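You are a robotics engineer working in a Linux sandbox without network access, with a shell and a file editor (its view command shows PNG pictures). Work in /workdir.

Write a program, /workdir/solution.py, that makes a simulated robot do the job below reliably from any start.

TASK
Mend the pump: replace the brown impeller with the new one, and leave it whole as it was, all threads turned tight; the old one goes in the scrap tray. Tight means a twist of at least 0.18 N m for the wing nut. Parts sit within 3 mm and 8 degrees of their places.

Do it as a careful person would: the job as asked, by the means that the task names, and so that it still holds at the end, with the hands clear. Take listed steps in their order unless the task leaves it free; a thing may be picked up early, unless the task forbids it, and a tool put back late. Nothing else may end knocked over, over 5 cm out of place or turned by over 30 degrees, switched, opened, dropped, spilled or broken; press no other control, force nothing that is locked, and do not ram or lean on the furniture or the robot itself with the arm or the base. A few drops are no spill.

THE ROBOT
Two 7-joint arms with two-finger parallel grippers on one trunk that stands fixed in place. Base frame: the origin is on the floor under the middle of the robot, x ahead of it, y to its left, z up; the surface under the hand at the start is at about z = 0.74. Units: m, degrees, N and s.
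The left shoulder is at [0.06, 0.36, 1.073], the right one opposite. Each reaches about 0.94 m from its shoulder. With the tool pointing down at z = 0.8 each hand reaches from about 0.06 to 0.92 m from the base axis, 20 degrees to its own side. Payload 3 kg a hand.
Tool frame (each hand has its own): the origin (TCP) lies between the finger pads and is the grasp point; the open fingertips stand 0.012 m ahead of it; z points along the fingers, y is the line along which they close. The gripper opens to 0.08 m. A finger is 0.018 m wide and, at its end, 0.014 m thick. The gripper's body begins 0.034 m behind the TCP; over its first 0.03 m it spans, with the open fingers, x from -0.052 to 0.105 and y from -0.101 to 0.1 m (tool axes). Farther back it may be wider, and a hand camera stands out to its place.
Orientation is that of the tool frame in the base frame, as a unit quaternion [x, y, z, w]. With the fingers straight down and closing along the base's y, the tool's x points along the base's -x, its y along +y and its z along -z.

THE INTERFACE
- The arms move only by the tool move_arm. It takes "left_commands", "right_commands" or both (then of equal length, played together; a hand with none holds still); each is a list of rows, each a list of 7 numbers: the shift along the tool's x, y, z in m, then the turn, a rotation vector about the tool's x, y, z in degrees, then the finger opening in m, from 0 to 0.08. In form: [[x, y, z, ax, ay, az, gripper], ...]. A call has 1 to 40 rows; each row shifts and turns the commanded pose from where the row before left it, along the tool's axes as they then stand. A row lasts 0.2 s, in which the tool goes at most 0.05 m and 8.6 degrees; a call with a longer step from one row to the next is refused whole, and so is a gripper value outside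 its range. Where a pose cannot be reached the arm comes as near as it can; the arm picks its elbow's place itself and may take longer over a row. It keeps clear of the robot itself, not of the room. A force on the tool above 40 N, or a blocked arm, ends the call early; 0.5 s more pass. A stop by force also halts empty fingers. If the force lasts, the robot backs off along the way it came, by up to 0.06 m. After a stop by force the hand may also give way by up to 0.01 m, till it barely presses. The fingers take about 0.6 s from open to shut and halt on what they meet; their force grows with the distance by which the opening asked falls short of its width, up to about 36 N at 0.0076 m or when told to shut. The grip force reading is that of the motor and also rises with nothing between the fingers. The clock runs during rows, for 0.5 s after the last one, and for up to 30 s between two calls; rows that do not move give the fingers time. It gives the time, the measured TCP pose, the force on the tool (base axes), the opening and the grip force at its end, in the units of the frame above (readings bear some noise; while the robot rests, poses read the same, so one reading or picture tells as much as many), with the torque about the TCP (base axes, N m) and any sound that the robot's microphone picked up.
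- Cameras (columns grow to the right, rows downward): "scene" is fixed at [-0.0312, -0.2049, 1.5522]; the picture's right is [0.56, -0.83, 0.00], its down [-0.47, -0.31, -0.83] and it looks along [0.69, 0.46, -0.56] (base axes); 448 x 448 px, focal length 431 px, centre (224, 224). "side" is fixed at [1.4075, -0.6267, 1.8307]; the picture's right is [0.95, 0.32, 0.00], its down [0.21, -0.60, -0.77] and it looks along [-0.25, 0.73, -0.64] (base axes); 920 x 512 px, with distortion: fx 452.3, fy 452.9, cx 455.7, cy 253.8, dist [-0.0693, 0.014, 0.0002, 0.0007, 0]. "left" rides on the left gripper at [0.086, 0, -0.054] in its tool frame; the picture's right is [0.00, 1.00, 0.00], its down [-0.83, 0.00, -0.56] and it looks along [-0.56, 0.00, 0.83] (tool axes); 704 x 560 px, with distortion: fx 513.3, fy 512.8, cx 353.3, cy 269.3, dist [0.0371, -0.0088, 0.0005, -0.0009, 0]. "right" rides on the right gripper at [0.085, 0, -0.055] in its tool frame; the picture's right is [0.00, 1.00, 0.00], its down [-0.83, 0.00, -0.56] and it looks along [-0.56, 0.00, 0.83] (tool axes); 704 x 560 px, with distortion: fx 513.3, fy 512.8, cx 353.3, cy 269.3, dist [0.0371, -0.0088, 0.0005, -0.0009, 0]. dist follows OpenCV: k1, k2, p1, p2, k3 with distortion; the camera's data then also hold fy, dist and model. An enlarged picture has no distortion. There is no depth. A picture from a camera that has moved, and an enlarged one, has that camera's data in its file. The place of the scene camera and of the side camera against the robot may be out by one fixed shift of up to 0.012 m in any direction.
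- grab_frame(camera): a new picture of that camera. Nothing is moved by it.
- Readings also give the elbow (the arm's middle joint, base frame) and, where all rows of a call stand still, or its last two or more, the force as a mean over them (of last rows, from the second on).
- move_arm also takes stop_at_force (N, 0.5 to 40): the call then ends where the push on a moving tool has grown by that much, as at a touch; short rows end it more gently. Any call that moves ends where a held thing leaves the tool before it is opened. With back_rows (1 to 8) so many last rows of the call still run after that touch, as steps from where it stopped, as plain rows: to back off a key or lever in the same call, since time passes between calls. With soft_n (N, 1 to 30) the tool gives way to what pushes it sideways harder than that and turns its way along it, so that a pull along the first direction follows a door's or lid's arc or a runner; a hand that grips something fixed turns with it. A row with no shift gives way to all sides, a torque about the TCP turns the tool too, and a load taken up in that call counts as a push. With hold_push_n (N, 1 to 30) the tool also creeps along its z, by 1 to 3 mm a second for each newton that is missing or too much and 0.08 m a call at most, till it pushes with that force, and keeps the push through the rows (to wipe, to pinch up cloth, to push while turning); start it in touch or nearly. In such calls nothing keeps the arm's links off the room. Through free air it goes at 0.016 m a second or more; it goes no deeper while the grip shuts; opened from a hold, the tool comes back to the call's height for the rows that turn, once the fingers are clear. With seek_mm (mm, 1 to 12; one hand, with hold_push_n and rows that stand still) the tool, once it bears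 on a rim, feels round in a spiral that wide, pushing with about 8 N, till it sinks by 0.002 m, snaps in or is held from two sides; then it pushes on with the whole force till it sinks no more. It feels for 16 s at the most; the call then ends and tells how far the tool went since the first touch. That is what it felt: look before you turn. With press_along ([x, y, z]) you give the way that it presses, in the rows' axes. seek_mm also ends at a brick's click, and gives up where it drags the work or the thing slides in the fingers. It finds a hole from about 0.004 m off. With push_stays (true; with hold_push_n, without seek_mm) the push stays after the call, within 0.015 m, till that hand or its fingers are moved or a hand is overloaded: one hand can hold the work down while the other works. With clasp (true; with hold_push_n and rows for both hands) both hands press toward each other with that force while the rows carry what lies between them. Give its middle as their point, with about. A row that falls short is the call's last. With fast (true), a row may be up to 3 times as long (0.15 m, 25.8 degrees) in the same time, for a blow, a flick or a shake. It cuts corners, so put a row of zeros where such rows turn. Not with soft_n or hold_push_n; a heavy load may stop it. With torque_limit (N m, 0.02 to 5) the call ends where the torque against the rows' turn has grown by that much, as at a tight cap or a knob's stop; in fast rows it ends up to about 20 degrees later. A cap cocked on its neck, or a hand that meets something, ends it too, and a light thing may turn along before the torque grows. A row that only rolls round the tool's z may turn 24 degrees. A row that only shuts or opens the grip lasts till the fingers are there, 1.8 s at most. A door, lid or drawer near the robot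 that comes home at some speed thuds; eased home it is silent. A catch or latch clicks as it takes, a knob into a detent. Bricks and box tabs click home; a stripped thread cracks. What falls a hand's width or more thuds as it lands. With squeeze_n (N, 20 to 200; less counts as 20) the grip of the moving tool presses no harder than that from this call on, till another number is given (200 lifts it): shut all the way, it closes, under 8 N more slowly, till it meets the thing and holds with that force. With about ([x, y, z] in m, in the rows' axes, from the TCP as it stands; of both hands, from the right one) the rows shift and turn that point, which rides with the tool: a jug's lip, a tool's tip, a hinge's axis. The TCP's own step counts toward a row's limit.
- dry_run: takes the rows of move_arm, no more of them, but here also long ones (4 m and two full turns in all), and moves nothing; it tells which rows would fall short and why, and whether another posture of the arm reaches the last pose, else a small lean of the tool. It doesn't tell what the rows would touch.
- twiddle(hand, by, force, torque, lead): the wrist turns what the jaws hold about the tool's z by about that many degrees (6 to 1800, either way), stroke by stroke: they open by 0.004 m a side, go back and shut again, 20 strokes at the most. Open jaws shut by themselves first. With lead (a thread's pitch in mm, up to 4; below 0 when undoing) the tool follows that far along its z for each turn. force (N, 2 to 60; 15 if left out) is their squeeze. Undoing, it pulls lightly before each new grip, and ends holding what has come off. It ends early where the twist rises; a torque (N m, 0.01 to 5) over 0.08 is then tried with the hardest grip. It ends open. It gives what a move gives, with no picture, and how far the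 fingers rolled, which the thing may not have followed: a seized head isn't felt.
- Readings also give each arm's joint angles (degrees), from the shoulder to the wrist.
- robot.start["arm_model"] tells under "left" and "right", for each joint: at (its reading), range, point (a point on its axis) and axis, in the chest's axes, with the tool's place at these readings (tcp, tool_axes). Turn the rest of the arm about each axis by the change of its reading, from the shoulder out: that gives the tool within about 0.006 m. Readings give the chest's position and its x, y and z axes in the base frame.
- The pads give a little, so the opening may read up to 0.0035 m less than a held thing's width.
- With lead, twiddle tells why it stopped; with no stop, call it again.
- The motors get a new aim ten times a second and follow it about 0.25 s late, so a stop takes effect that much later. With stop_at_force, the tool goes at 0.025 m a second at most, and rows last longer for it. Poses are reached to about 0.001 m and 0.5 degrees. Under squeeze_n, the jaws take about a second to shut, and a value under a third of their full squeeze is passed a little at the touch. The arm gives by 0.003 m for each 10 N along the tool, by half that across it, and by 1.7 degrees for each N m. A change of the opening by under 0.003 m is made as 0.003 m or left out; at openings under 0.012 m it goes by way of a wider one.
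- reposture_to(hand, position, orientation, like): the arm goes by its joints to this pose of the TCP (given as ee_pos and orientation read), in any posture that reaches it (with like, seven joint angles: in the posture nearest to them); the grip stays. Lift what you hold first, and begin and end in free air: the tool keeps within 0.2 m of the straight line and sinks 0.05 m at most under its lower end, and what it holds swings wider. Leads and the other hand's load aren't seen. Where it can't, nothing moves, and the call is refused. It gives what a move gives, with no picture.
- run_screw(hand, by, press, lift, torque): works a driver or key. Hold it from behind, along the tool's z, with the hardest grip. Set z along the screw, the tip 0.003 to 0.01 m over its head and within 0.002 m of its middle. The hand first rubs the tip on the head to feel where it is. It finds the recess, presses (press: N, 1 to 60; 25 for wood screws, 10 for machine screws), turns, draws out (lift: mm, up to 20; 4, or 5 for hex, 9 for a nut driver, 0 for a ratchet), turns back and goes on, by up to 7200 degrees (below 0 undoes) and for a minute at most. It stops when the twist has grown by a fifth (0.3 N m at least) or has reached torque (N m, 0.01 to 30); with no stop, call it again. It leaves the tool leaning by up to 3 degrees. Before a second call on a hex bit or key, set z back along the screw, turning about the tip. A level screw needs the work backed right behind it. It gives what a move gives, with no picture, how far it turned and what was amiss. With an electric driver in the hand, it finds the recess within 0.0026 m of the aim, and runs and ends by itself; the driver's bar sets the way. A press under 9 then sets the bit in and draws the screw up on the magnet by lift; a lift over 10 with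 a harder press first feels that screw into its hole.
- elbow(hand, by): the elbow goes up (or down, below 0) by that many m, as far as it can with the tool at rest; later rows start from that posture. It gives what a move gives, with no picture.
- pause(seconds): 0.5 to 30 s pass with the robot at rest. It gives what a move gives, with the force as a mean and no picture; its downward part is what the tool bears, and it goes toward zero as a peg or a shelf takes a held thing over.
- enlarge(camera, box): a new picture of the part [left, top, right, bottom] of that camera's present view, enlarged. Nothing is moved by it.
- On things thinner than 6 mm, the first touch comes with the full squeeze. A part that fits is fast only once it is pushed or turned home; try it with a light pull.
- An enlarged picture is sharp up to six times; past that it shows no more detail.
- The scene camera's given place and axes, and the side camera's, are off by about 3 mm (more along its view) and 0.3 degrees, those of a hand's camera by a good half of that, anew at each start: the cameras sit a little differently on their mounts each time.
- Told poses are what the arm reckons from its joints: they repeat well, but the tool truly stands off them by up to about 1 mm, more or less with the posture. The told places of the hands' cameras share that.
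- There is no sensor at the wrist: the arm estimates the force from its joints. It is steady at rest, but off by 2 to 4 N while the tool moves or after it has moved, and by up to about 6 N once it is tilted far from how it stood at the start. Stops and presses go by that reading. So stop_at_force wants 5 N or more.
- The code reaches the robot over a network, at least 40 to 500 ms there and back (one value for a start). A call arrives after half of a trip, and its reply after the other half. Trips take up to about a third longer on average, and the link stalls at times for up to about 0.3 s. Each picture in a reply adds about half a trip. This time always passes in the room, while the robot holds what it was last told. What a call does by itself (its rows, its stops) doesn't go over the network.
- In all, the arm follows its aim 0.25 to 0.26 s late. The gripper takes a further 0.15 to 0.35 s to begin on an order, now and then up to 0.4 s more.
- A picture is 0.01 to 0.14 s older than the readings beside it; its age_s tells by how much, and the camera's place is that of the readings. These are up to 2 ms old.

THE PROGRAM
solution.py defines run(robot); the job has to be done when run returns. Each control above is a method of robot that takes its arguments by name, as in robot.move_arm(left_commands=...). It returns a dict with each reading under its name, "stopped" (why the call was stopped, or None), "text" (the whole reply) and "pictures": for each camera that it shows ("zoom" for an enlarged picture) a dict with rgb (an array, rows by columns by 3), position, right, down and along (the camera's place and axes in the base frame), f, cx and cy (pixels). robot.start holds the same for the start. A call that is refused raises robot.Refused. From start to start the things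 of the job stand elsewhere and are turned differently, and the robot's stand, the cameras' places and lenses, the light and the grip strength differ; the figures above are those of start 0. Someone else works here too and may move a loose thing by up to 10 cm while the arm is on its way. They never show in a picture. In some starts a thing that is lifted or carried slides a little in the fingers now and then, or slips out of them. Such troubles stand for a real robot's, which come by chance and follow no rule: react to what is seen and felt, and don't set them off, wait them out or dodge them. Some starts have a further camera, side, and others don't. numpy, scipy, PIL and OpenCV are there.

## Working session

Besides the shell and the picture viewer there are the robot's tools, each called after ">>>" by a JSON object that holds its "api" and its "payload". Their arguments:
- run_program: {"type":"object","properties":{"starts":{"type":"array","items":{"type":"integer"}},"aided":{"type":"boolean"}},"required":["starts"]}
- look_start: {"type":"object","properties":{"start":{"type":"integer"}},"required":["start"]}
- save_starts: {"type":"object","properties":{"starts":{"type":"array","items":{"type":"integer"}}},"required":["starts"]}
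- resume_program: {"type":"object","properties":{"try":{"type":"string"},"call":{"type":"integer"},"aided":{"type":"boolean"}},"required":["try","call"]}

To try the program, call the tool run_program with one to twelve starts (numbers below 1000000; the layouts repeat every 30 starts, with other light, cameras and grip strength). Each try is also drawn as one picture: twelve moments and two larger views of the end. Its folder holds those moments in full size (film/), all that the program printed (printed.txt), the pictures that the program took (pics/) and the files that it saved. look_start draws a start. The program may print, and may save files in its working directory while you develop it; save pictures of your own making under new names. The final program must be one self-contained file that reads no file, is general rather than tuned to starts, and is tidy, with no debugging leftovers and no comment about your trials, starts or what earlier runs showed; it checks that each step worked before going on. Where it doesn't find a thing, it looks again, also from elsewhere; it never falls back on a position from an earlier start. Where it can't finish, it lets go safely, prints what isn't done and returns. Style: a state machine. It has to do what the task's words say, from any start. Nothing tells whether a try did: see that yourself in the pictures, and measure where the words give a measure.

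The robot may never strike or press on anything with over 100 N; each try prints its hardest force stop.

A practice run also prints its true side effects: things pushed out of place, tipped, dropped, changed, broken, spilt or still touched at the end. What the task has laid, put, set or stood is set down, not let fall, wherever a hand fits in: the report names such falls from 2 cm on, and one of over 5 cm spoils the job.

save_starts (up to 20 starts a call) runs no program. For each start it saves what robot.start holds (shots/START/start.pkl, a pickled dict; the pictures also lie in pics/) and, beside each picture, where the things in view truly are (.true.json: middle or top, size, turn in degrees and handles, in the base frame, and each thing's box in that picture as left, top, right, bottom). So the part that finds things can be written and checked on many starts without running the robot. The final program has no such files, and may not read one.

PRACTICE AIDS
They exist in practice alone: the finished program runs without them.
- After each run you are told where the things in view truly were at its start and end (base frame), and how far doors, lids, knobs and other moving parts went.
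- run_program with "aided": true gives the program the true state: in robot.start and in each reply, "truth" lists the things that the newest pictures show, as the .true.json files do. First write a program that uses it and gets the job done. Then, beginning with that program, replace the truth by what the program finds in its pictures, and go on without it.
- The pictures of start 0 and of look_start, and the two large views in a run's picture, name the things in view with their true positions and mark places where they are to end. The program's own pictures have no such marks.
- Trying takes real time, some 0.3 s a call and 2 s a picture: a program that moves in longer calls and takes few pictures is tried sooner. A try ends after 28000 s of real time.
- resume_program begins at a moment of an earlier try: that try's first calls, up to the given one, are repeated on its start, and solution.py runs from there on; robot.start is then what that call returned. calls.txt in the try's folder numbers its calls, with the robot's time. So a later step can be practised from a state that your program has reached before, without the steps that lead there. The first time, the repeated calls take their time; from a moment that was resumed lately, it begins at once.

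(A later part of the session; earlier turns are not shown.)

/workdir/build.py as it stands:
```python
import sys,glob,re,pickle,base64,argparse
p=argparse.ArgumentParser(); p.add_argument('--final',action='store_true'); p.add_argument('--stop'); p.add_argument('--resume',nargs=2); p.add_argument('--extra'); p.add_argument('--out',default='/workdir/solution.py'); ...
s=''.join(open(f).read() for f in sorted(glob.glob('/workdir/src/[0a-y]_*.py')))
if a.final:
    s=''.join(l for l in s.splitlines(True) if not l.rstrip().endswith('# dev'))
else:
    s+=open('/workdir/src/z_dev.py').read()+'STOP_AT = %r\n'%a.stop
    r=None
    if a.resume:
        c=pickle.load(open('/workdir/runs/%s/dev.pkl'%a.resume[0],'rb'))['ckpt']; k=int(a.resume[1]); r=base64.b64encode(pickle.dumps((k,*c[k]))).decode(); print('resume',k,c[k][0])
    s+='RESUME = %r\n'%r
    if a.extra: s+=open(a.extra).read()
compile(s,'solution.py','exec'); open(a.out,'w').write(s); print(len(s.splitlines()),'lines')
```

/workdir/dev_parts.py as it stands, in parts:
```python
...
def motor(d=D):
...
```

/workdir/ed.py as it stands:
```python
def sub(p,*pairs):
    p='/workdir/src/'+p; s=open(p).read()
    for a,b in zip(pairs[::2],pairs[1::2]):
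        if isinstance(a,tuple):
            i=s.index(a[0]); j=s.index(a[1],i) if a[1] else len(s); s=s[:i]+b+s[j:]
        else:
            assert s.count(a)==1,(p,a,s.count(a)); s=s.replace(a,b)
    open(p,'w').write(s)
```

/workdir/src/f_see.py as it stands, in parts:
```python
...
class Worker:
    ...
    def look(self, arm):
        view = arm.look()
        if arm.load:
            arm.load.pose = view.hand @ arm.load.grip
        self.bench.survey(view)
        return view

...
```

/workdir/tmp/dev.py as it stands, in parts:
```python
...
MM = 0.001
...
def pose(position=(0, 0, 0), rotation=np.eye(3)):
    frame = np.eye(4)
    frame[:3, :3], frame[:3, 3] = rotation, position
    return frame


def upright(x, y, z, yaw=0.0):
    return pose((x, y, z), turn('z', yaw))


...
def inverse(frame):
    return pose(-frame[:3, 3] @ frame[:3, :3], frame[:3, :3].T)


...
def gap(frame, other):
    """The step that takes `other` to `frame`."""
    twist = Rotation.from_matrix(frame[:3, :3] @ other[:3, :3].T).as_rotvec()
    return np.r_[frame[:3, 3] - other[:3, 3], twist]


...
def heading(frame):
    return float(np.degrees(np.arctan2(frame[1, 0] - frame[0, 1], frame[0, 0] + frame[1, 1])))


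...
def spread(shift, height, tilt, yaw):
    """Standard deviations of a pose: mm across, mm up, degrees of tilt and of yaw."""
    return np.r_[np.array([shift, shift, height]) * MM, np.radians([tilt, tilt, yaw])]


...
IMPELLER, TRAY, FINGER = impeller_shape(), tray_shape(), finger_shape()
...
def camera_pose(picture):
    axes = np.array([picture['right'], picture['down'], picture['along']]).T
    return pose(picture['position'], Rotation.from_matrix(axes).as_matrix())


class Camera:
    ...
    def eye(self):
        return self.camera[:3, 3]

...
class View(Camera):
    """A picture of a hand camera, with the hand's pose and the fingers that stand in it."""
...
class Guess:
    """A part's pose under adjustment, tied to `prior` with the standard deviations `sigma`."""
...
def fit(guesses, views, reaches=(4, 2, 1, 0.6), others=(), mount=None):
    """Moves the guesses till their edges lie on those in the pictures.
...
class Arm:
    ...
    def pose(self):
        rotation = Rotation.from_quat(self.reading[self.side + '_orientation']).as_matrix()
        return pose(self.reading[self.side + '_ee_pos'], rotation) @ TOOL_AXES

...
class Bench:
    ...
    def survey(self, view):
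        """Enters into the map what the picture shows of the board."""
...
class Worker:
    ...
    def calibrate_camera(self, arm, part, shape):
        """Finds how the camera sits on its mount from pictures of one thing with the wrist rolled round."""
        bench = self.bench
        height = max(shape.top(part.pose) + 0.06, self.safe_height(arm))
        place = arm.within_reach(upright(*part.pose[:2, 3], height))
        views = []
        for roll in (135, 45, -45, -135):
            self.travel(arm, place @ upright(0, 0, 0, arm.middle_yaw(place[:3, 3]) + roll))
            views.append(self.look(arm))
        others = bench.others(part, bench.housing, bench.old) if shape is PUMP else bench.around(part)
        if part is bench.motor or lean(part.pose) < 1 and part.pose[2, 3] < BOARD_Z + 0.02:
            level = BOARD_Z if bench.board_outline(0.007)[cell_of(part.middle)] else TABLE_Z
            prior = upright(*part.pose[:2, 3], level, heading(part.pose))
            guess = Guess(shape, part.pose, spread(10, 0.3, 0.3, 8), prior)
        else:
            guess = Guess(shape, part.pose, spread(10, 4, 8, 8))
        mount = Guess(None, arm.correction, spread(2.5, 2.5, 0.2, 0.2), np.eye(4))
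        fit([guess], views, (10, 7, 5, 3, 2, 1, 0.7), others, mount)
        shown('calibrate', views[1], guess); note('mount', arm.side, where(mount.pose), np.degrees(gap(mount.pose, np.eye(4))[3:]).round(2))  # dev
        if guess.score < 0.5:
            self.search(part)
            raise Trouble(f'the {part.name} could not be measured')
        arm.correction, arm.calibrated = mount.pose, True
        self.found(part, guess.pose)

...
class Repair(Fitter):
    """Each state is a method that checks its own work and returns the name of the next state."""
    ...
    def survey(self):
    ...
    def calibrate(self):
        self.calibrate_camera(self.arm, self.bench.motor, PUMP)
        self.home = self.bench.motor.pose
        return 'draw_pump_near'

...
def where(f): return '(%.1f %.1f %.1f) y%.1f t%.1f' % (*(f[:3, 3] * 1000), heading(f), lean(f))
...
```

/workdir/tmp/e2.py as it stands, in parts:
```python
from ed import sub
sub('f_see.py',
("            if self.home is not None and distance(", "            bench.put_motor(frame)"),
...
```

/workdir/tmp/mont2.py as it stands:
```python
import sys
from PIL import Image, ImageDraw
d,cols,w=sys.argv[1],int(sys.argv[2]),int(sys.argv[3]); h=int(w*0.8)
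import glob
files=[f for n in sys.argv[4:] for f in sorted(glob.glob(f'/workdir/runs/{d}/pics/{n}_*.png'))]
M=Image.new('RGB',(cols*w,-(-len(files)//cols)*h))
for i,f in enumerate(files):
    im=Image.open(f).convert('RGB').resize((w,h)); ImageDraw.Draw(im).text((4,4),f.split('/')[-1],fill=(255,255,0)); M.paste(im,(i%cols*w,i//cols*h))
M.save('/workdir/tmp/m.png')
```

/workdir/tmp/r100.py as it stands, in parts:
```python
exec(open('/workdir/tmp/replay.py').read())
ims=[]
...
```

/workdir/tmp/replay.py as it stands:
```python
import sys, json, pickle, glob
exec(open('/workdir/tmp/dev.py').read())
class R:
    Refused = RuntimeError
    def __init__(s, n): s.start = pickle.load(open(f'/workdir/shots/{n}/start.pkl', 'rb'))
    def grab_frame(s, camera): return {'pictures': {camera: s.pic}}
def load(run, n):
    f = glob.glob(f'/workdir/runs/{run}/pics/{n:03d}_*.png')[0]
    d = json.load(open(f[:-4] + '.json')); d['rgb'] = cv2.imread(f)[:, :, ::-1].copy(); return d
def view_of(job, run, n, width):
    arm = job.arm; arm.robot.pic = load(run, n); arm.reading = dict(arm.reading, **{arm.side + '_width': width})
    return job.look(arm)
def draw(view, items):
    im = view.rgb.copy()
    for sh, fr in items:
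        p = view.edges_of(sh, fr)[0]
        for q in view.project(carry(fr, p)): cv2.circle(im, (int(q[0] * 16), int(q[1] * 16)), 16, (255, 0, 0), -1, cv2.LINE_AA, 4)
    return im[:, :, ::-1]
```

```bash
cd /workdir && cat > tmp/stress.py <<'E'
exec(open('/workdir/tmp/replay.py').read())
import os
note = lambda *a: None; shown = lambda *a: None
rng = np.random.default_rng(1)
def shifted(d, err):
    p = camera_pose(d) @ err
    return dict(d, position=p[:3, 3].tolist(), right=p[:3, 0].tolist(), down=p[:3, 1].tolist(), along=p[:3, 2].tolist())
for n in map(int, sys.argv[1:]):
    run = f'050_start{n}'
    files = sorted(f for f in os.listdir(f'/workdir/runs/{run}/pics') if f.endswith('.png') and not f.startswith('000') and 'zoom' not in f)
    files = sorted(files, key=lambda f: int(f.split('_')[0]))[:12]
    base = None
    for trial in range(5):
        want = np.eye(4) if trial == 0 else pose(np.r_[rng.uniform(-4, 4, 2), 8 * (-1) ** trial] * MM, Rotation.from_rotvec(np.radians(rng.uniform(-0.35, 0.35, 3))).as_matrix())
        err = np.eye(4) if trial == 0 else base @ inverse(want)     # so that the true correction is `want`
        r = R(n)
        for side in ('left', 'right'): r.start['pictures'][side] = shifted(r.start['pictures'][side], err)
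        job = Repair(r); b = job.bench; job.travel = lambda *a: None
        seq = iter(files); look = job.look
        def nxt(arm):
            f = next(seq); assert arm.side in f, (f, arm.side)
            arm.robot.pic = shifted(load(run, int(f.split('_')[0])), err); return look(arm)
        job.look = nxt
        try:
            job.survey(); z = b.motor.pose[2, 3]; job.calibrate()
        except Exception as e:
            print(n, trial, 'FAIL', repr(e)); 
            if base is None: break
            continue
        if trial == 0: base, home = job.arm.correction, job.home; print(n, 'mount', where(base), 'pump', where(home))
        else: print(n, trial, 'survey z %.1f' % (z * 1000), 'mount miss', (gap(job.arm.correction, want)[:3] * 1000).round(1), 'pump miss', (gap(job.home, home)[:3] * 1000).round(1), 'tray', where(b.tray.pose), 'new', where(b.new.pose))
E
(OMP_NUM_THREADS=1 python3 tmp/stress.py 100 101 102 103 104 > tmp/s1.txt 2>&1 &  OMP_NUM_THREADS=1 python3 tmp/stress.py 105 106 107 108 116 > tmp/s2.txt 2>&1; wait); cat tmp/s1.txt tmp/s2.txt
```

```text
100 mount (0.6 -0.3 -3.5) y0.0 t0.2 pump (721.1 207.2 749.9) y-109.4 t0.1
100 1 survey z 742.9 mount miss [0.5 0.  0.1] pump miss [ 0.   0.  -0.1] tray (765.1 -141.1 750.0) y92.7 t0.0 new (709.1 1.0 749.5) y10.4 t0.0
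100 2 survey z 749.4 mount miss [ 0.5  0.1 -0.1] pump miss [0.  0.  0.1] tray (770.9 -142.3 750.0) y1.3 t0.0 new (712.4 3.0 749.8) y10.0 t0.0
100 3 survey z 744.5 mount miss [0.3 0.  0.1] pump miss [ 0.   0.  -0.1] tray (771.3 -142.4 750.0) y2.1 t0.0 new (714.9 0.4 749.6) y10.6 t0.0
100 4 survey z 753.3 mount miss [ 0.   0.1 -0.1] pump miss [0.  0.  0.2] tray (783.1 -141.1 750.0) y91.8 t0.0 new (720.2 4.2 749.9) y10.2 t0.0
101 mount (0.1 1.2 1.2) y-0.1 t0.1 pump (618.2 143.5 750.0) y-143.5 t0.1
101 1 FAIL Trouble('the motor could not be measured')
101 2 survey z 755.0 mount miss [-0.6  0.1 -0.1] pump miss [0.  0.  0.1] tray (677.1 -241.3 750.0) y90.0 t0.0 new (613.8 -102.3 750.6) y72.7 t0.0
101 3 survey z 745.8 mount miss [ 0.  -0.   0.1] pump miss [-0.   0.  -0.1] tray (685.6 -241.7 750.0) y89.3 t0.0 new (621.5 -103.0 749.9) y72.3 t0.0
101 4 survey z 753.9 mount miss [ 0.3  0.1 -0.1] pump miss [-0.   0.   0.1] tray (680.3 -245.7 750.0) y-0.6 t0.0 new (619.1 -105.9 750.7) y72.0 t0.0
102 mount (-0.6 0.2 -1.9) y0.0 t0.3 pump (662.1 134.0 750.0) y-105.8 t0.1
102 1 survey z 744.2 mount miss [-0.4  0.   0.1] pump miss [ 0.  -0.  -0.1] tray (670.4 -64.6 750.0) y-0.1 t0.0 new (551.3 -21.2 749.8) y-10.3 t0.0
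102 2 survey z 752.8 mount miss [-0.4  0.1 -0.1] pump miss [ 0.  -0.   0.1] tray (678.0 -64.3 750.0) y-0.1 t0.0 new (554.0 -23.8 750.3) y79.1 t0.0
102 3 survey z 743.3 mount miss [0.5 0.1 0.1] pump miss [-0.   0.  -0.1] tray (666.8 -70.0 750.0) y89.3 t0.0 new (549.0 -24.3 749.8) y79.1 t0.0
102 4 survey z 751.3 mount miss [ 0.4  0.  -0.1] pump miss [-0.   0.   0.1] tray (675.4 -66.1 750.0) y-0.4 t0.0 new (550.0 -24.7 750.3) y78.7 t0.0
103 mount (-0.1 0.2 -2.4) y0.0 t0.3 pump (790.1 74.9 750.0) y-67.7 t0.2
103 1 survey z 748.5 mount miss [-0.1  0.   0. ] pump miss [-0. -0. -0.] tray (788.6 -89.8 750.0) y-0.4 t0.0 new (754.2 314.3 749.4) y70.1 t0.0
103 2 survey z 757.9 mount miss [-0.2  0.1 -0.1] pump miss [ 0.  -0.   0.1] tray (785.8 -91.5 750.0) y-0.3 t0.0 new (753.3 321.6 750.0) y70.0 t0.0
103 3 survey z 748.2 mount miss [-0.1 -0.   0.1] pump miss [ 0.  -0.  -0.1] tray (785.9 -86.7 750.0) y89.5 t0.0 new (755.7 321.2 749.4) y71.6 t0.0
103 4 survey z 757.4 mount miss [-0.1  0.1 -0.1] pump miss [ 0.  -0.   0.1] tray (783.7 -89.6 750.0) y89.6 t0.0 new (751.8 323.0 750.0) y70.0 t0.0
104 mount (-1.3 -1.6 -0.8) y-0.1 t0.2 pump (753.4 235.1 750.0) y-93.7 t0.0
104 1 survey z 748.1 mount miss [-0.5 -0.1  0.1] pump miss [ 0.   0.  -0.1] tray (739.1 -44.0 750.0) y91.5 t0.0 new (588.7 25.7 749.7) y38.0 t0.0
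104 2 FAIL Trouble('the motor could not be measured')
104 3 survey z 746.8 mount miss [-0.2 -0.   0.1] pump miss [ 0.   0.  -0.1] tray (723.9 -40.7 750.0) y1.5 t0.0 new (584.9 28.2 749.5) y37.7 t0.0
104 4 survey z 757.7 mount miss [-0.3  0.1 -0.1] pump miss [0.  0.  0.1] tray (735.8 -48.3 750.0) y1.4 t0.0 new (585.8 20.5 750.9) y37.8 t0.0
105 mount (-2.1 -2.1 0.0) y0.1 t0.4 pump (747.5 -90.4 750.0) y-94.0 t0.2
105 1 survey z 742.6 mount miss [0.4 0.1 0.1] pump miss [-0.  -0.1 -0.1] tray (715.1 -248.9 750.0) y88.9 t0.0 new (526.2 -93.9 745.8) y-90.2 t19.3
105 2 FAIL Trouble('the motor could not be measured')
105 3 survey z 744.6 mount miss [0.4 0.  0.2] pump miss [-0.   0.  -0.1] tray (723.0 -256.7 750.0) y0.0 t0.0 new (531.1 -95.2 745.3) y-90.1 t19.3
105 4 survey z 756.2 mount miss [ 0.1  0.2 -0.1] pump miss [-0.  -0.   0.1] tray (733.9 -256.2 750.0) y89.0 t0.0 new (529.5 -90.4 750.4) y-179.8 t19.1
106 mount (0.4 0.5 1.8) y-0.0 t0.4 pump (707.7 336.2 750.0) y-78.6 t0.0
106 1 survey z 746.4 mount miss [-0.1  0.   0.1] pump miss [-0.   0.  -0.1] tray (777.3 -61.3 750.0) y0.8 t0.0 new (712.1 39.0 749.9) y2.4 t0.0
106 2 survey z 756.0 mount miss [-0.6  0.1 -0.1] pump miss [0.  0.  0.1] tray (773.1 -58.7 750.0) y1.5 t0.0 new (708.4 46.7 750.7) y2.7 t0.0
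106 3 survey z 747.8 mount miss [0.1 0.  0.1] pump miss [-0.   0.  -0.1] tray (779.1 -58.5 750.0) y0.7 t0.0 new (715.4 42.4 750.0) y2.3 t0.0
106 4 survey z 758.9 mount miss [ 0.3  0.1 -0.1] pump miss [-0.   0.   0.1] tray (776.1 -57.5 750.0) y0.8 t0.0 new (716.6 42.9 750.9) y1.9 t0.0
107 mount (-1.3 2.1 0.6) y0.1 t0.4 pump (746.9 189.4 750.0) y-111.7 t0.0
107 1 survey z 743.9 mount miss [-0.4  0.   0.1] pump miss [ 0.   0.  -0.1] tray (774.8 -191.8 750.0) y0.6 t0.0 new (737.0 -101.3 749.0) y-6.1 t0.0
107 2 survey z 756.2 mount miss [-0.5  0.1 -0.1] pump miss [-0.   0.   0.1] tray (790.1 -199.9 750.0) y0.3 t0.0 new (743.9 -110.5 749.7) y-5.9 t0.0
107 3 survey z 742.7 mount miss [0.4 0.  0.1] pump miss [ 0.   0.  -0.1] tray (770.4 -196.8 750.0) y0.1 t0.0 new (730.3 -105.3 749.0) y-6.6 t0.0
107 4 survey z 755.6 mount miss [ 0.3  0.1 -0.1] pump miss [ 0.  -0.   0.1] tray (786.8 -202.6 750.0) y-0.0 t0.0 new (739.8 -113.6 749.7) y-6.3 t0.0
108 mount (-0.6 1.7 -1.4) y0.1 t0.1 pump (708.8 241.6 750.0) y-117.6 t0.1
108 1 survey z 746.1 mount miss [-0. -0.  0.] pump miss [ 0. -0. -0.] tray (723.2 -154.4 750.0) y-2.0 t0.0 new (696.2 25.1 750.1) y-10.4 t0.0
108 2 survey z 750.9 mount miss [-0.1  0.1 -0.1] pump miss [-0.  -0.   0.1] tray (725.0 -158.4 750.0) y88.5 t0.0 new (694.9 18.5 750.8) y-10.2 t0.0
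108 3 survey z 746.1 mount miss [-0.  -0.1  0. ] pump miss [ 0.  -0.  -0.1] tray (720.1 -150.6 750.0) y87.3 t0.0 new (693.0 29.1 749.9) y79.5 t0.0
108 4 survey z 751.2 mount miss [ 0.   0.  -0.1] pump miss [ 0.  -0.   0.1] tray (722.8 -156.4 750.0) y88.4 t0.0 new (692.6 20.8 750.7) y-10.3 t0.0
116 mount (-1.0 0.7 0.4) y0.0 t0.3 pump (682.5 116.3 750.0) y-57.4 t0.1
116 1 survey z 743.4 mount miss [-0.4 -0.   0. ] pump miss [-0.  -0.  -0.1] tray (779.8 -134.6 750.0) y1.9 t0.0 new (722.5 -12.1 749.8) y63.8 t0.0
116 2 survey z 749.9 mount miss [ 0.2  0.1 -0.1] pump miss [-0.  -0.   0.1] tray (767.4 -133.0 750.0) y1.6 t0.0 new (709.8 -12.8 750.4) y63.5 t0.0
116 3 survey z 747.1 mount miss [-0.1  0.   0.1] pump miss [-0.  -0.  -0.1] tray (775.3 -133.1 750.0) y0.9 t0.0 new (717.3 -9.5 749.6) y63.5 t0.0
116 4 survey z 754.1 mount miss [-0.2  0.1 -0.1] pump miss [-0.   0.   0.1] tray (778.6 -136.3 750.0) y2.0 t0.0 new (722.7 -13.8 750.3) y65.4 t0.0
```

```bash
cd /workdir && cp tmp/dev.py tmp/dev_a.py && python3 - <<'E'
s=open('/workdir/tmp/dev.py').read()
old="fit([guess], views, (10, 7, 5, 3, 2, 1, 0.7), others, mount)"
assert old in s
open('/workdir/tmp/dev_b.py','w').write(s.replace(old,"fit([guess], views, (16, 13, 10, 7, 5, 3, 2, 1, 0.7), others, mount)"))
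open('/workdir/tmp/dev_c.py','w').write(s.replace(old,"fit([guess], views, (10, 10, 7, 7, 5, 5, 3, 3, 2, 1, 0.7), others, mount)"))
r=open('/workdir/tmp/replay.py').read().replace("'/workdir/tmp/dev.py'","__import__('os').environ.get('DEVPY', '/workdir/tmp/dev.py')")
open('/workdir/tmp/replay.py','w').write(r)
t=open('/workdir/tmp/stress.py').read().replace("range(5)","range(int(os.environ.get('N', 5)))")
open('/workdir/tmp/stress.py','w').write(t)
E
time (for v in b c; do (DEVPY=/workdir/tmp/dev_$v.py OMP_NUM_THREADS=1 python3 tmp/stress.py 100 101 102 103 104 > tmp/s1$v.txt 2>&1 &  DEVPY=/workdir/tmp/dev_$v.py OMP_NUM_THREADS=1 python3 tmp/stress.py 105 106 107 108 116 > tmp/s2$v.txt 2>&1; wait); echo $v; cat tmp/s1$v.txt tmp/s2$v.txt | grep -c "mount miss"; grep -h FAIL tmp/s1$v.txt tmp/s2$v.txt; done)
```

```text
b
40
c
39
105 2 FAIL Trouble('the motor could not be measured')
real	2m36.494s
user	4m55.229s
sys	0m1.474s
```

```bash
cd /workdir && cat tmp/s1b.txt tmp/s2b.txt | grep "mount miss" | sed 's/.*mount miss//; s/ tray.*//' | tr -d '[]' | awk '{for(i=1;i<=NF;i++) if($i+0==$i && ($i>m||-$i>m)) m=($i>0?$i:-$i)} END{print "worst miss mm", m}'
cat > tmp/stress2.py <<'E'
exec(open('/workdir/tmp/replay.py').read())
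import re, os
rng = np.random.default_rng(2)
for run in sys.argv[1:]:
    log = open(f'/workdir/runs/{run}/log.txt').read()
    m = list(re.finditer(r'calibrate \(([-\d.]+) ([-\d.]+) ([-\d.]+)\) y([-\d.]+) .* v(\d+)\n.*mount (\w+) \(([-\d.]+) ([-\d.]+) ([-\d.]+)\)', log))[-1]
    true = upright(*[float(m[i]) / 1000 for i in (1, 2, 3)], float(m[4])); side = m[6]; base = pose([float(m[i]) / 1000 for i in (7, 8, 9)])
    V = pickle.load(open(f'/workdir/runs/{run}/dev.pkl', 'rb'))['views']; metas = [V[int(m[5]) - k] for k in (3, 2, 1, 0)]
    pics = [(f, json.load(open(f))) for f in glob.glob(f'/workdir/runs/{run}/pics/*_{side}.json') if 'true' not in f]
    res = {}
    for trial in range(14):
        want = pose(np.r_[rng.uniform(-3, 3, 2), 6 * (-1) ** trial] * MM); err = base @ inverse(want)
        start = upright(*true[:3, 3] + np.r_[rng.uniform(-7, 7, 2) * MM, 0], heading(true) + rng.uniform(-3, 3))
        for name, reaches in (('old', (10, 7, 5, 3, 2, 1, 0.7)), ('wide', (16, 13, 10, 7, 5, 3, 2, 1, 0.7))):
            views = []
            for meta in metas:
                f, d = min(pics, key=lambda p: np.linalg.norm(camera_pose(p[1]) - meta['told']))
                p = camera_pose(d) @ err
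                d = dict(d, rgb=cv2.imread(f[:-5] + '.png')[:, :, ::-1].copy(), position=p[:3, 3], right=p[:3, 0], down=p[:3, 1], along=p[:3, 2])
                views.append(View(d, np.eye(4), meta['hand'], [], meta['tint']))
            g = Guess(IMPELLER, start, spread(10, 0.3, 0.3, 8)); mount = Guess(None, np.eye(4), spread(2.5, 2.5, 0.2, 0.2), np.eye(4))
            fit([g], views, reaches, (), mount)
            good = np.linalg.norm(gap(g.pose, true)[:3]) < 0.001
            res.setdefault(name, []).append('ok' if good and g.score > 0.5 else 'retry' if g.score <= 0.5 else 'WRONG%.2f' % g.score)
    for k, v in res.items(): print(run, k, {x: v.count(x) for x in set(v)})
E
OMP_NUM_THREADS=1 python3 tmp/stress2.py 039_start7 039_start8 042_start17
```

```text
worst miss mm 0.6
039_start7 old {'ok': 14}
039_start7 wide {'ok': 14}
039_start8 old {'ok': 14}
039_start8 wide {'ok': 14}
042_start17 old {'ok': 14}
042_start17 wide {'ok': 14}
```

```bash
cd /workdir && python3 - <<'E'
from ed import sub
sub('f_see.py', "fit([guess], views, (10, 7, 5, 3, 2, 1, 0.7), others, mount)", "fit([guess], views, (16, 13, 10, 7, 5, 3, 2, 1, 0.7), others, mount)")
E
python3 build.py --final --out tmp/final.py; python3 tmp/lint.py; python3 build.py --final; cp solution.py tmp/final_052.py; md5sum solution.py; diff tmp/final_050.py solution.py
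```

```text
2294 lines
undefined set()
dev words []
2294 lines
26efb0198a3cf6e56ddcf4dac9a4366e  solution.py
1286,1287c1286,1287
<         if lean(part.pose) < 1 and part.pose[2, 3] < BOARD_Z + 0.02:
<             level = TABLE_Z if part.pose[2, 3] < (TABLE_Z + BOARD_Z) / 2 else BOARD_Z
---
>         if part is bench.motor or lean(part.pose) < 1 and part.pose[2, 3] < BOARD_Z + 0.02:
>             level = BOARD_Z if bench.board_outline(0.007)[cell_of(part.middle)] else TABLE_Z
1293c1293
<         fit([guess], views, (10, 7, 5, 3, 2, 1, 0.7), others, mount)
---
>         fit([guess], views, (16, 13, 10, 7, 5, 3, 2, 1, 0.7), others, mount)
```

>>> {"api": "run_program", "payload": {"starts": [120,121,122,123,124,125,126,127,128,129]}}

```text
start 120: the program ran to its end; ended at 1306 s after 776 calls; force stops 0; side effects: none; picture: runs/054_start120/film.png
truly, at the start (base frame, m): drain pump motor middle [0.566, 0.159, 0.784], turned -121.0 degrees; impeller middle [0.572, 0.008, 0.762], turned 160.0 degrees; pump housing middle [0.566, 0.159, 0.832], turned -121.0 degrees; wing nut middle [0.609, 0.133, 0.817], turned -121.0 degrees; wing nut middle [0.562, 0.215, 0.817], turned -121.0 degrees; wing nut middle [0.514, 0.137, 0.817], turned -121.0 degrees; scrap tray top [0.612, -0.132, 0.754], turned -91.0 degrees; scrap tray middle [0.612, -0.132, 0.761], turned -91.0 degrees; green parts board middle [0.575, 0.159, 0.745], turned -91.0 degrees
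truly, at the end (base frame, m): drain pump motor middle [0.565, 0.159, 0.784], turned -121.0 degrees; impeller middle [0.562, 0.162, 0.817], turned -121.0 degrees; pump housing middle [0.565, 0.159, 0.832], turned -121.0 degrees; wing nut middle [0.608, 0.134, 0.817], turned 39.0 degrees; wing nut middle [0.561, 0.216, 0.817], turned -24.0 degrees; wing nut middle [0.514, 0.137, 0.817], turned -89.0 degrees; brown impeller middle [0.611, -0.13, 0.766], turned -72.0 degrees; scrap tray top [0.612, -0.132, 0.754], turned -91.0 degrees
The twist on wing nut 1 is 0.30 N m.
The twist on wing nut 2 is 0.32 N m.
The twist on wing nut 3 is 0.28 N m.
The pump is mended.

start 121: the program ran to its end; ended at 647 s after 304 calls; force stops 0; side effects: none; picture: runs/054_start121/film.png
truly, at the start (base frame, m): drain pump motor middle [0.754, 0.202, 0.784], turned -103.0 degrees; impeller middle [0.734, -0.048, 0.762], turned 162.0 degrees; pump housing middle [0.754, 0.203, 0.832], turned -103.0 degrees; wing nut middle [0.803, 0.192, 0.817], turned -103.0 degrees; wing nut middle [0.732, 0.254, 0.817], turned -103.0 degrees; wing nut middle [0.712, 0.165, 0.817], turned -103.0 degrees; scrap tray top [0.736, -0.178, 0.754], turned -89.0 degrees; scrap tray middle [0.736, -0.178, 0.761], turned -89.0 degrees; green parts board middle [0.689, 0.111, 0.745], turned -89.0 degrees
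truly, at the end (base frame, m): drain pump motor middle [0.754, 0.203, 0.784], turned -103.0 degrees; impeller middle [0.734, -0.048, 0.762], turned 162.0 degrees; pump housing middle [0.613, -0.059, 0.78], turned -97.0 degrees; wing nut middle [0.65, 0.041, 0.76], turned 16.0 degrees; wing nut middle [0.591, 0.1, 0.76], turned -10.0 degrees; scrap tray top [0.736, -0.178, 0.754], turned -89.0 degrees
take_off_housing: there is no room for the housing
recover: there is no room for the housing
recover: there is no room for the housing
recover: there is no room for the housing
recover: there is no room for the housing
recover: there is no room for the housing
Not done: take off the housing; pull off the brown impeller; lay the brown impeller in the scrap tray; set the new impeller on the shaft; press the new impeller home; put the housing back; put the wing nuts back and turn them tight; put the pump back in its place; check the finished pump.

start 122: the program ran to its end; ended at 1505 s after 818 calls; force stops 1, the hardest at 44 N; side effects: none; picture: runs/054_start122/film.png
truly, at the start (base frame, m): drain pump motor middle [0.803, 0.129, 0.784], turned -87.0 degrees; impeller middle [0.633, 0.01, 0.762], turned 178.0 degrees; pump housing middle [0.802, 0.129, 0.832], turned -87.0 degrees; wing nut middle [0.853, 0.132, 0.817], turned -87.0 degrees; wing nut middle [0.768, 0.173, 0.817], turned -87.0 degrees; wing nut middle [0.772, 0.082, 0.817], turned -87.0 degrees; scrap tray top [0.779, -0.144, 0.754], turned -90.0 degrees; green parts board middle [0.739, 0.146, 0.745], turned -90.0 degrees; scrap tray middle [0.779, -0.144, 0.761], turned -90.0 degrees
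truly, at the end (base frame, m): drain pump motor middle [0.711, 0.003, 0.784], turned -87.0 degrees; impeller middle [0.707, 0.003, 0.816], turned 93.0 degrees; pump housing middle [0.71, 0.004, 0.832], turned -88.0 degrees; wing nut middle [0.761, 0.006, 0.817], turned -112.0 degrees; wing nut middle [0.676, 0.048, 0.817], turned -176.0 degrees; wing nut middle [0.573, 0.372, 0.746], turned 110.0 degrees; brown impeller middle [0.771, -0.129, 0.766], turned -39.0 degrees; scrap tray top [0.779, -0.144, 0.754], turned -90.0 degrees
take_off_nuts: the wing nut 3 slipped out of the fingers
The twist on wing nut 1 is 0.34 N m.
The twist on wing nut 2 is 0.38 N m.
put_on_nuts: the wing nut 3 slipped out of the fingers
put_on_nuts: the fingers met something beside the wing nut 3
put_on_nuts: the fingers met something beside the wing nut 3
put_on_nuts: the fingers met something beside the wing nut 3
put_on_nuts: the fingers met something beside the wing nut 3
put_on_nuts: the fingers met something beside the wing nut 3
Not done: put the wing nuts back and turn them tight; put the pump back in its place; check the finished pump.

start 123: the program ran to its end; ended at 1487 s after 834 calls; force stops 0; side effects: none; picture: runs/054_start123/film.png
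truly, at the start (base frame, m): drain pump motor middle [0.659, 0.015, 0.784], turned -128.0 degrees; impeller middle [0.681, -0.143, 0.762], turned -125.0 degrees; pump housing middle [0.659, 0.015, 0.832], turned -128.0 degrees; wing nut middle [0.698, -0.016, 0.817], turned -128.0 degrees; wing nut middle [0.662, 0.071, 0.817], turned -128.0 degrees; wing nut middle [0.605, -0.001, 0.817], turned -128.0 degrees; scrap tray top [0.724, -0.272, 0.754], turned -90.0 degrees; scrap tray middle [0.724, -0.272, 0.761], turned -90.0 degrees; green parts board middle [0.681, 0.018, 0.745], turned -90.0 degrees; drain pump leaflet middle [0.959, 0.06, 0.873], turned -91.0 degrees
truly, at the end (base frame, m): drain pump motor middle [0.659, 0.014, 0.784], turned -128.0 degrees; impeller middle [0.656, 0.017, 0.816], turned -38.0 degrees; pump housing middle [0.658, 0.014, 0.832], turned -128.0 degrees; wing nut middle [0.698, -0.017, 0.817], turned 22.0 degrees; wing nut middle [0.662, 0.071, 0.817], turned -29.0 degrees; wing nut middle [0.605, -0.001, 0.817], turned 89.0 degrees; brown impeller middle [0.726, -0.273, 0.766], turned -83.0 degrees; scrap tray top [0.724, -0.272, 0.754], turned -90.0 degrees
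The twist on wing nut 1 is 0.32 N m.
The twist on wing nut 2 is 0.30 N m.
The twist on wing nut 3 is 0.29 N m.
The pump is mended.

start 124: the program ran to its end; ended at 1471 s after 876 calls; force stops 0; side effects: none; picture: runs/054_start124/film.png
truly, at the start (base frame, m): drain pump motor middle [0.528, 0.315, 0.784], turned -69.0 degrees; impeller middle [0.429, 0.065, 0.757], turned 49.0 degrees; pump housing middle [0.528, 0.314, 0.832], turned -69.0 degrees; wing nut middle [0.575, 0.332, 0.817], turned -69.0 degrees; wing nut middle [0.481, 0.346, 0.817], turned -69.0 degrees; wing nut middle [0.514, 0.26, 0.817], turned -69.0 degrees; scrap tray top [0.563, -0.032, 0.754], turned 1.0 degrees; scrap tray middle [0.563, -0.032, 0.761], turned 1.0 degrees; green parts board middle [0.588, 0.221, 0.745], turned -88.0 degrees
truly, at the end (base frame, m): drain pump motor middle [0.529, 0.315, 0.784], turned -69.0 degrees; impeller middle [0.525, 0.313, 0.816], turned 21.0 degrees; pump housing middle [0.528, 0.314, 0.832], turned -69.0 degrees; wing nut middle [0.575, 0.332, 0.817], turned 90.0 degrees; wing nut middle [0.482, 0.346, 0.817], turned 27.0 degrees; wing nut middle [0.514, 0.26, 0.817], turned 141.0 degrees; brown impeller middle [0.564, -0.037, 0.766], turned -51.0 degrees; scrap tray top [0.563, -0.032, 0.754], turned 1.0 degrees
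The twist on wing nut 1 is 0.32 N m.
The twist on wing nut 2 is 0.28 N m.
The twist on wing nut 3 is 0.36 N m.
The pump is mended.

start 125: the program ran to its end; ended at 1514 s after 803 calls; force stops 0; side effects: none; picture: runs/054_start125/film.png
truly, at the start (base frame, m): drain pump motor middle [0.745, 0.286, 0.784], turned -105.0 degrees; impeller middle [0.619, 0.08, 0.762], turned 97.0 degrees; pump housing middle [0.744, 0.286, 0.832], turned -105.0 degrees; wing nut middle [0.793, 0.273, 0.817], turned -105.0 degrees; wing nut middle [0.725, 0.339, 0.817], turned -105.0 degrees; wing nut middle [0.701, 0.251, 0.817], turned -105.0 degrees; scrap tray top [0.769, -0.053, 0.754], turned -92.0 degrees; scrap tray middle [0.769, -0.053, 0.761], turned -92.0 degrees; green parts board middle [0.739, 0.239, 0.745], turned -92.0 degrees; drain pump leaflet middle [1.027, 0.189, 0.873], turned -89.0 degrees
truly, at the end (base frame, m): drain pump motor middle [0.745, 0.288, 0.784], turned -105.0 degrees; impeller middle [0.742, 0.289, 0.816], turned 164.0 degrees; pump housing middle [0.744, 0.288, 0.832], turned -105.0 degrees; wing nut middle [0.794, 0.274, 0.817], turned -130.0 degrees; wing nut middle [0.726, 0.34, 0.817], turned 175.0 degrees; wing nut middle [0.702, 0.252, 0.817], turned -67.0 degrees; brown impeller middle [0.77, -0.053, 0.766], turned -43.0 degrees; scrap tray top [0.769, -0.053, 0.754], turned -92.0 degrees
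The twist on wing nut 1 is 0.33 N m.
The twist on wing nut 2 is 0.30 N m.
The twist on wing nut 3 is 0.31 N m.
The pump is mended.

start 126: the program ran to its end; ended at 1567 s after 789 calls; force stops 0; side effects: none; picture: runs/054_start126/film.png
truly, at the start (base frame, m): drain pump motor middle [0.718, 0.109, 0.784], turned -72.0 degrees; impeller middle [0.614, -0.097, 0.762], turned -11.0 degrees; pump housing middle [0.718, 0.109, 0.832], turned -72.0 degrees; wing nut middle [0.766, 0.125, 0.817], turned -72.0 degrees; wing nut middle [0.673, 0.142, 0.817], turned -72.0 degrees; wing nut middle [0.702, 0.055, 0.817], turned -72.0 degrees; scrap tray top [0.729, -0.159, 0.754], turned 121.0 degrees; scrap tray middle [0.729, -0.159, 0.761], turned 121.0 degrees; green parts board middle [0.744, 0.089, 0.745], turned -89.0 degrees
truly, at the end (base frame, m): drain pump motor middle [0.718, 0.109, 0.784], turned -72.0 degrees; impeller middle [0.714, 0.108, 0.816], turned 18.0 degrees; pump housing middle [0.717, 0.109, 0.832], turned -71.0 degrees; wing nut middle [0.765, 0.125, 0.817], turned -89.0 degrees; wing nut middle [0.673, 0.142, 0.817], turned 26.0 degrees; wing nut middle [0.701, 0.055, 0.817], turned 137.0 degrees; brown impeller middle [0.735, -0.157, 0.766], turned -34.0 degrees; scrap tray top [0.729, -0.159, 0.754], turned 121.0 degrees
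put_on_nuts: the fingers missed the wing nut 1
The twist on wing nut 1 is 0.29 N m.
The twist on wing nut 2 is 0.28 N m.
The twist on wing nut 3 is 0.35 N m.
The pump is mended.

start 127: the program ran to its end; ended at 1534 s after 929 calls; force stops 1, the hardest at 40 N; side effects: none; picture: runs/054_start127/film.png
truly, at the start (base frame, m): drain pump motor middle [0.622, 0.191, 0.784], turned -93.0 degrees; impeller middle [0.715, -0.088, 0.762], turned 162.0 degrees; pump housing middle [0.621, 0.191, 0.832], turned -93.0 degrees; wing nut middle [0.671, 0.188, 0.817], turned -93.0 degrees; wing nut middle [0.592, 0.238, 0.817], turned -93.0 degrees; wing nut middle [0.586, 0.147, 0.817], turned -93.0 degrees; scrap tray top [0.736, -0.2, 0.754], turned -88.0 degrees; green parts board middle [0.687, 0.089, 0.745], turned -88.0 degrees
truly, at the end (base frame, m): drain pump motor middle [0.622, 0.192, 0.784], turned -93.0 degrees; impeller middle [0.618, 0.192, 0.816], turned 87.0 degrees; pump housing middle [0.621, 0.193, 0.832], turned -93.0 degrees; wing nut middle [0.672, 0.189, 0.817], turned -118.0 degrees; wing nut middle [0.592, 0.239, 0.817], turned 8.0 degrees; wing nut middle [0.587, 0.148, 0.817], turned -60.0 degrees; brown impeller middle [0.728, -0.183, 0.766], turned -50.0 degrees; scrap tray top [0.736, -0.2, 0.754], turned -88.0 degrees
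take_off_nuts: the wing nut 3 slipped out of the fingers
fit_new_impeller: the new impeller does not go onto the shaft
recover: the new impeller slipped out of the fingers
put_on_nuts: the wing nut 1 slipped out of the fingers
The twist on wing nut 1 is 0.36 N m.
The twist on wing nut 2 is 0.28 N m.
The twist on wing nut 3 is 0.31 N m.
The pump is mended.

start 128: the program ran to its end; ended at 1558 s after 946 calls; force stops 0; side effects: none; picture: runs/054_start128/film.png
truly, at the start (base frame, m): drain pump motor middle [0.791, 0.143, 0.784], turned -115.0 degrees; impeller middle [0.738, -0.113, 0.762], turned -30.0 degrees; pump housing middle [0.791, 0.143, 0.832], turned -115.0 degrees; wing nut middle [0.836, 0.122, 0.817], turned -115.0 degrees; wing nut middle [0.781, 0.198, 0.817], turned -115.0 degrees; wing nut middle [0.742, 0.116, 0.817], turned -115.0 degrees; scrap tray top [0.787, -0.215, 0.754], turned -91.0 degrees; scrap tray middle [0.787, -0.215, 0.761], turned -91.0 degrees; green parts board middle [0.75, 0.076, 0.745], turned -91.0 degrees
truly, at the end (base frame, m): drain pump motor middle [0.792, 0.144, 0.784], turned -115.0 degrees; impeller middle [0.788, 0.145, 0.816], turned 65.0 degrees; pump housing middle [0.791, 0.144, 0.832], turned -115.0 degrees; wing nut middle [0.837, 0.122, 0.817], turned -153.0 degrees; wing nut middle [0.782, 0.199, 0.817], turned -16.0 degrees; wing nut middle [0.743, 0.116, 0.817], turned -84.0 degrees; brown impeller middle [0.787, -0.214, 0.766], turned -169.0 degrees; scrap tray top [0.788, -0.215, 0.754], turned -91.0 degrees
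The twist on wing nut 1 is 0.39 N m.
The twist on wing nut 2 is 0.34 N m.
The twist on wing nut 3 is 0.35 N m.
The pump is mended.

start 129: the program ran to its end; ended at 1443 s after 842 calls; force stops 0; side effects: none; picture: runs/054_start129/film.png
truly, at the start (base frame, m): drain pump motor middle [0.654, 0.19, 0.784], turned -81.0 degrees; impeller middle [0.619, -0.098, 0.762], turned 46.0 degrees; pump housing middle [0.653, 0.19, 0.832], turned -81.0 degrees; wing nut middle [0.703, 0.198, 0.817], turned -81.0 degrees; wing nut middle [0.615, 0.23, 0.817], turned -81.0 degrees; wing nut middle [0.629, 0.14, 0.817], turned -81.0 degrees; scrap tray top [0.711, -0.198, 0.754], turned -91.0 degrees; green parts board middle [0.675, 0.093, 0.745], turned -91.0 degrees
truly, at the end (base frame, m): drain pump motor middle [0.654, 0.191, 0.784], turned -81.0 degrees; impeller middle [0.65, 0.19, 0.816], turned 99.0 degrees; pump housing middle [0.654, 0.191, 0.832], turned -81.0 degrees; wing nut middle [0.704, 0.199, 0.817], turned 74.0 degrees; wing nut middle [0.615, 0.231, 0.817], turned 12.0 degrees; wing nut middle [0.629, 0.141, 0.817], turned 135.0 degrees; brown impeller middle [0.718, -0.198, 0.766], turned -8.0 degrees; scrap tray top [0.711, -0.198, 0.754], turned -91.0 degrees
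The twist on wing nut 1 is 0.29 N m.
The twist on wing nut 2 is 0.32 N m.
The twist on wing nut 3 is 0.28 N m.
The pump is mended.
```

```bash
cd /workdir && ls runs/054_start121/pics | grep png | sort -n | tail -22 | tr '\n' ' '; echo; tail -42 runs/054_start121/calls.txt | tr '\n' ';'; echo; ls runs/054_start122/pics | grep png | sort -n | tail -70 | tr '\n' ' '
```

```text
270_left.png 275_left.png 279_left.png 284_left.png 288_left.png 296_left.png 297_zoom.png 303_left.png 313_left.png 316_left.png 319_left.png 321_left.png 324_left.png 326_left.png 330_left.png 332_left.png 335_left.png 337_left.png 340_left.png 342_left.png 346_left.png 348_left.png 
263 549.6 s move_arm;264 551.3 s move_arm;265 552.8 s elbow;266 556.0 s move_arm;267 557.7 s move_arm;268 558.1 s grab_frame;269 562.9 s move_arm;270 563.3 s grab_frame;271 565.6 s move_arm;272 569.5 s move_arm;273 569.9 s grab_frame;274 574.7 s move_arm;275 575.1 s grab_frame;276 577.4 s move_arm;277 581.3 s move_arm;278 581.7 s grab_frame;279 586.4 s move_arm;280 586.8 s grab_frame;281 589.1 s move_arm;282 593.1 s move_arm;283 593.6 s grab_frame;284 598.4 s move_arm;285 598.8 s grab_frame;286 601.0 s move_arm;287 605.0 s move_arm;288 605.3 s grab_frame;289 610.0 s move_arm;290 610.4 s grab_frame;291 612.8 s move_arm;292 616.6 s move_arm;293 617.2 s grab_frame;294 622.0 s move_arm;295 622.4 s grab_frame;296 624.7 s move_arm;297 628.6 s move_arm;298 629.0 s grab_frame;299 633.7 s move_arm;300 634.2 s grab_frame;301 637.5 s move_arm;302 638.9 s move_arm;303 641.2 s move_arm;304 646.8 s move_arm;
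488_left.png 493_left.png 497_left.png 499_left.png 500_zoom.png 502_left.png 506_left.png 510_left.png 514_left.png 519_left.png 531_left.png 544_left.png 553_left.png 566_left.png 577_left.png 578_zoom.png 580_left.png 582_zoom.png 590_zoom.png 592_left.png 594_zoom.png 605_left.png 606_zoom.png 608_left.png 617_left.png 618_zoom.png 620_left.png 624_left.png 628_left.png 633_left.png 637_left.png 641_left.png 645_left.png 649_left.png 653_left.png 666_left.png 678_left.png 690_left.png 703_left.png 715_left.png 725_left.png 726_zoom.png 730_left.png 732_left.png 734_left.png 748_left.png 750_left.png 752_left.png 754_left.png 756_left.png 766_left.png 768_left.png 772_left.png 774_left.png 786_left.png 789_left.png 791_left.png 805_left.png 816_left.png 818_left.png 821_left.png 823_left.png 835_left.png 838_left.png 840_left.png 855_left.png 865_left.png 867_left.png 869_left.png 871_left.png 
```

View /workdir/runs/054_start121/film.png

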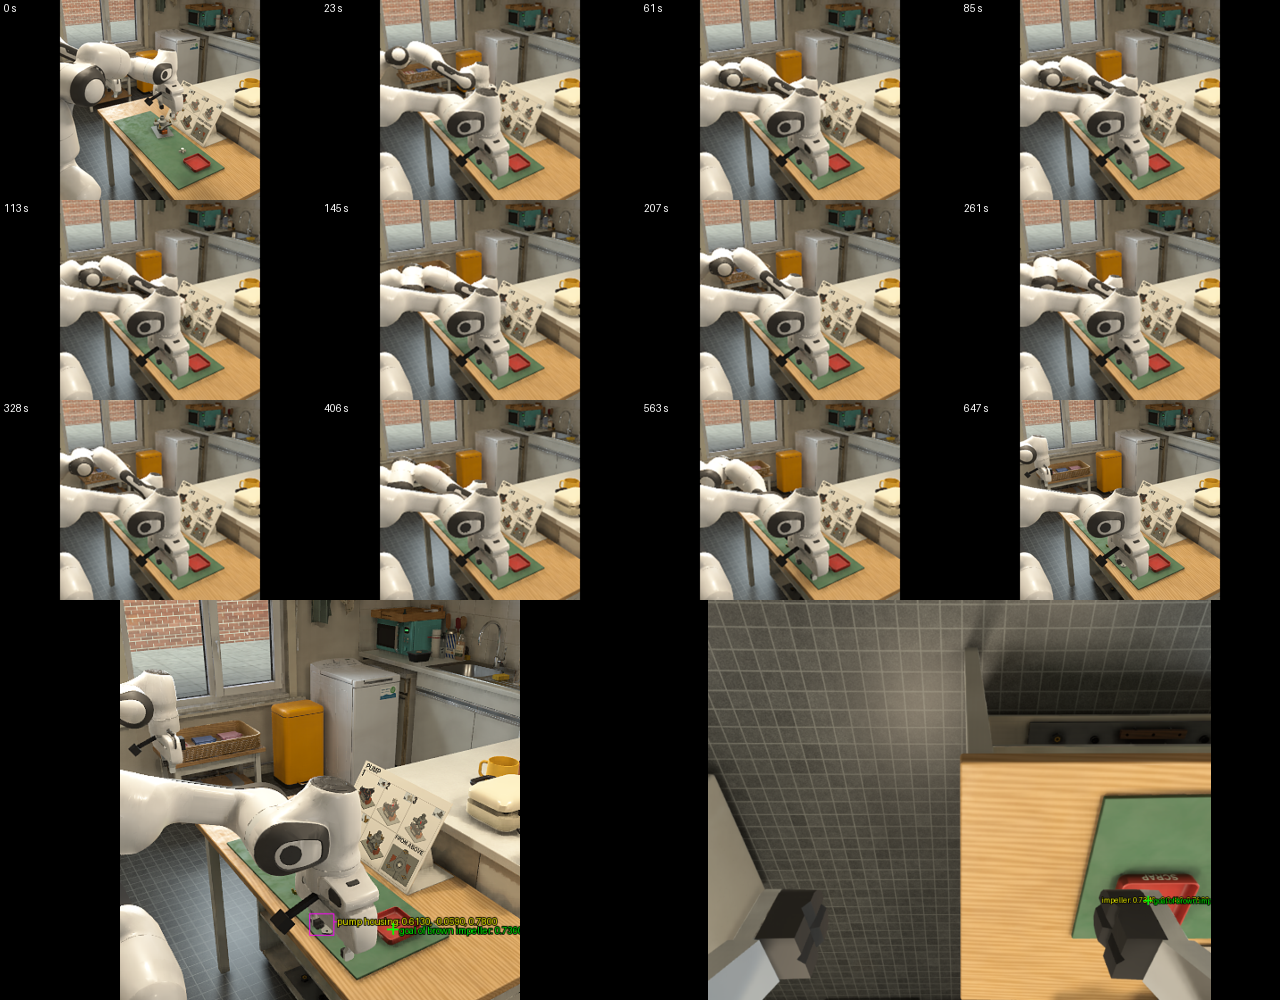

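```bash
cd /workdir && python3 tmp/mont2.py 054_start121 4 400 004 006 303 313 316 319 321 324
```

```text
(no output)
```

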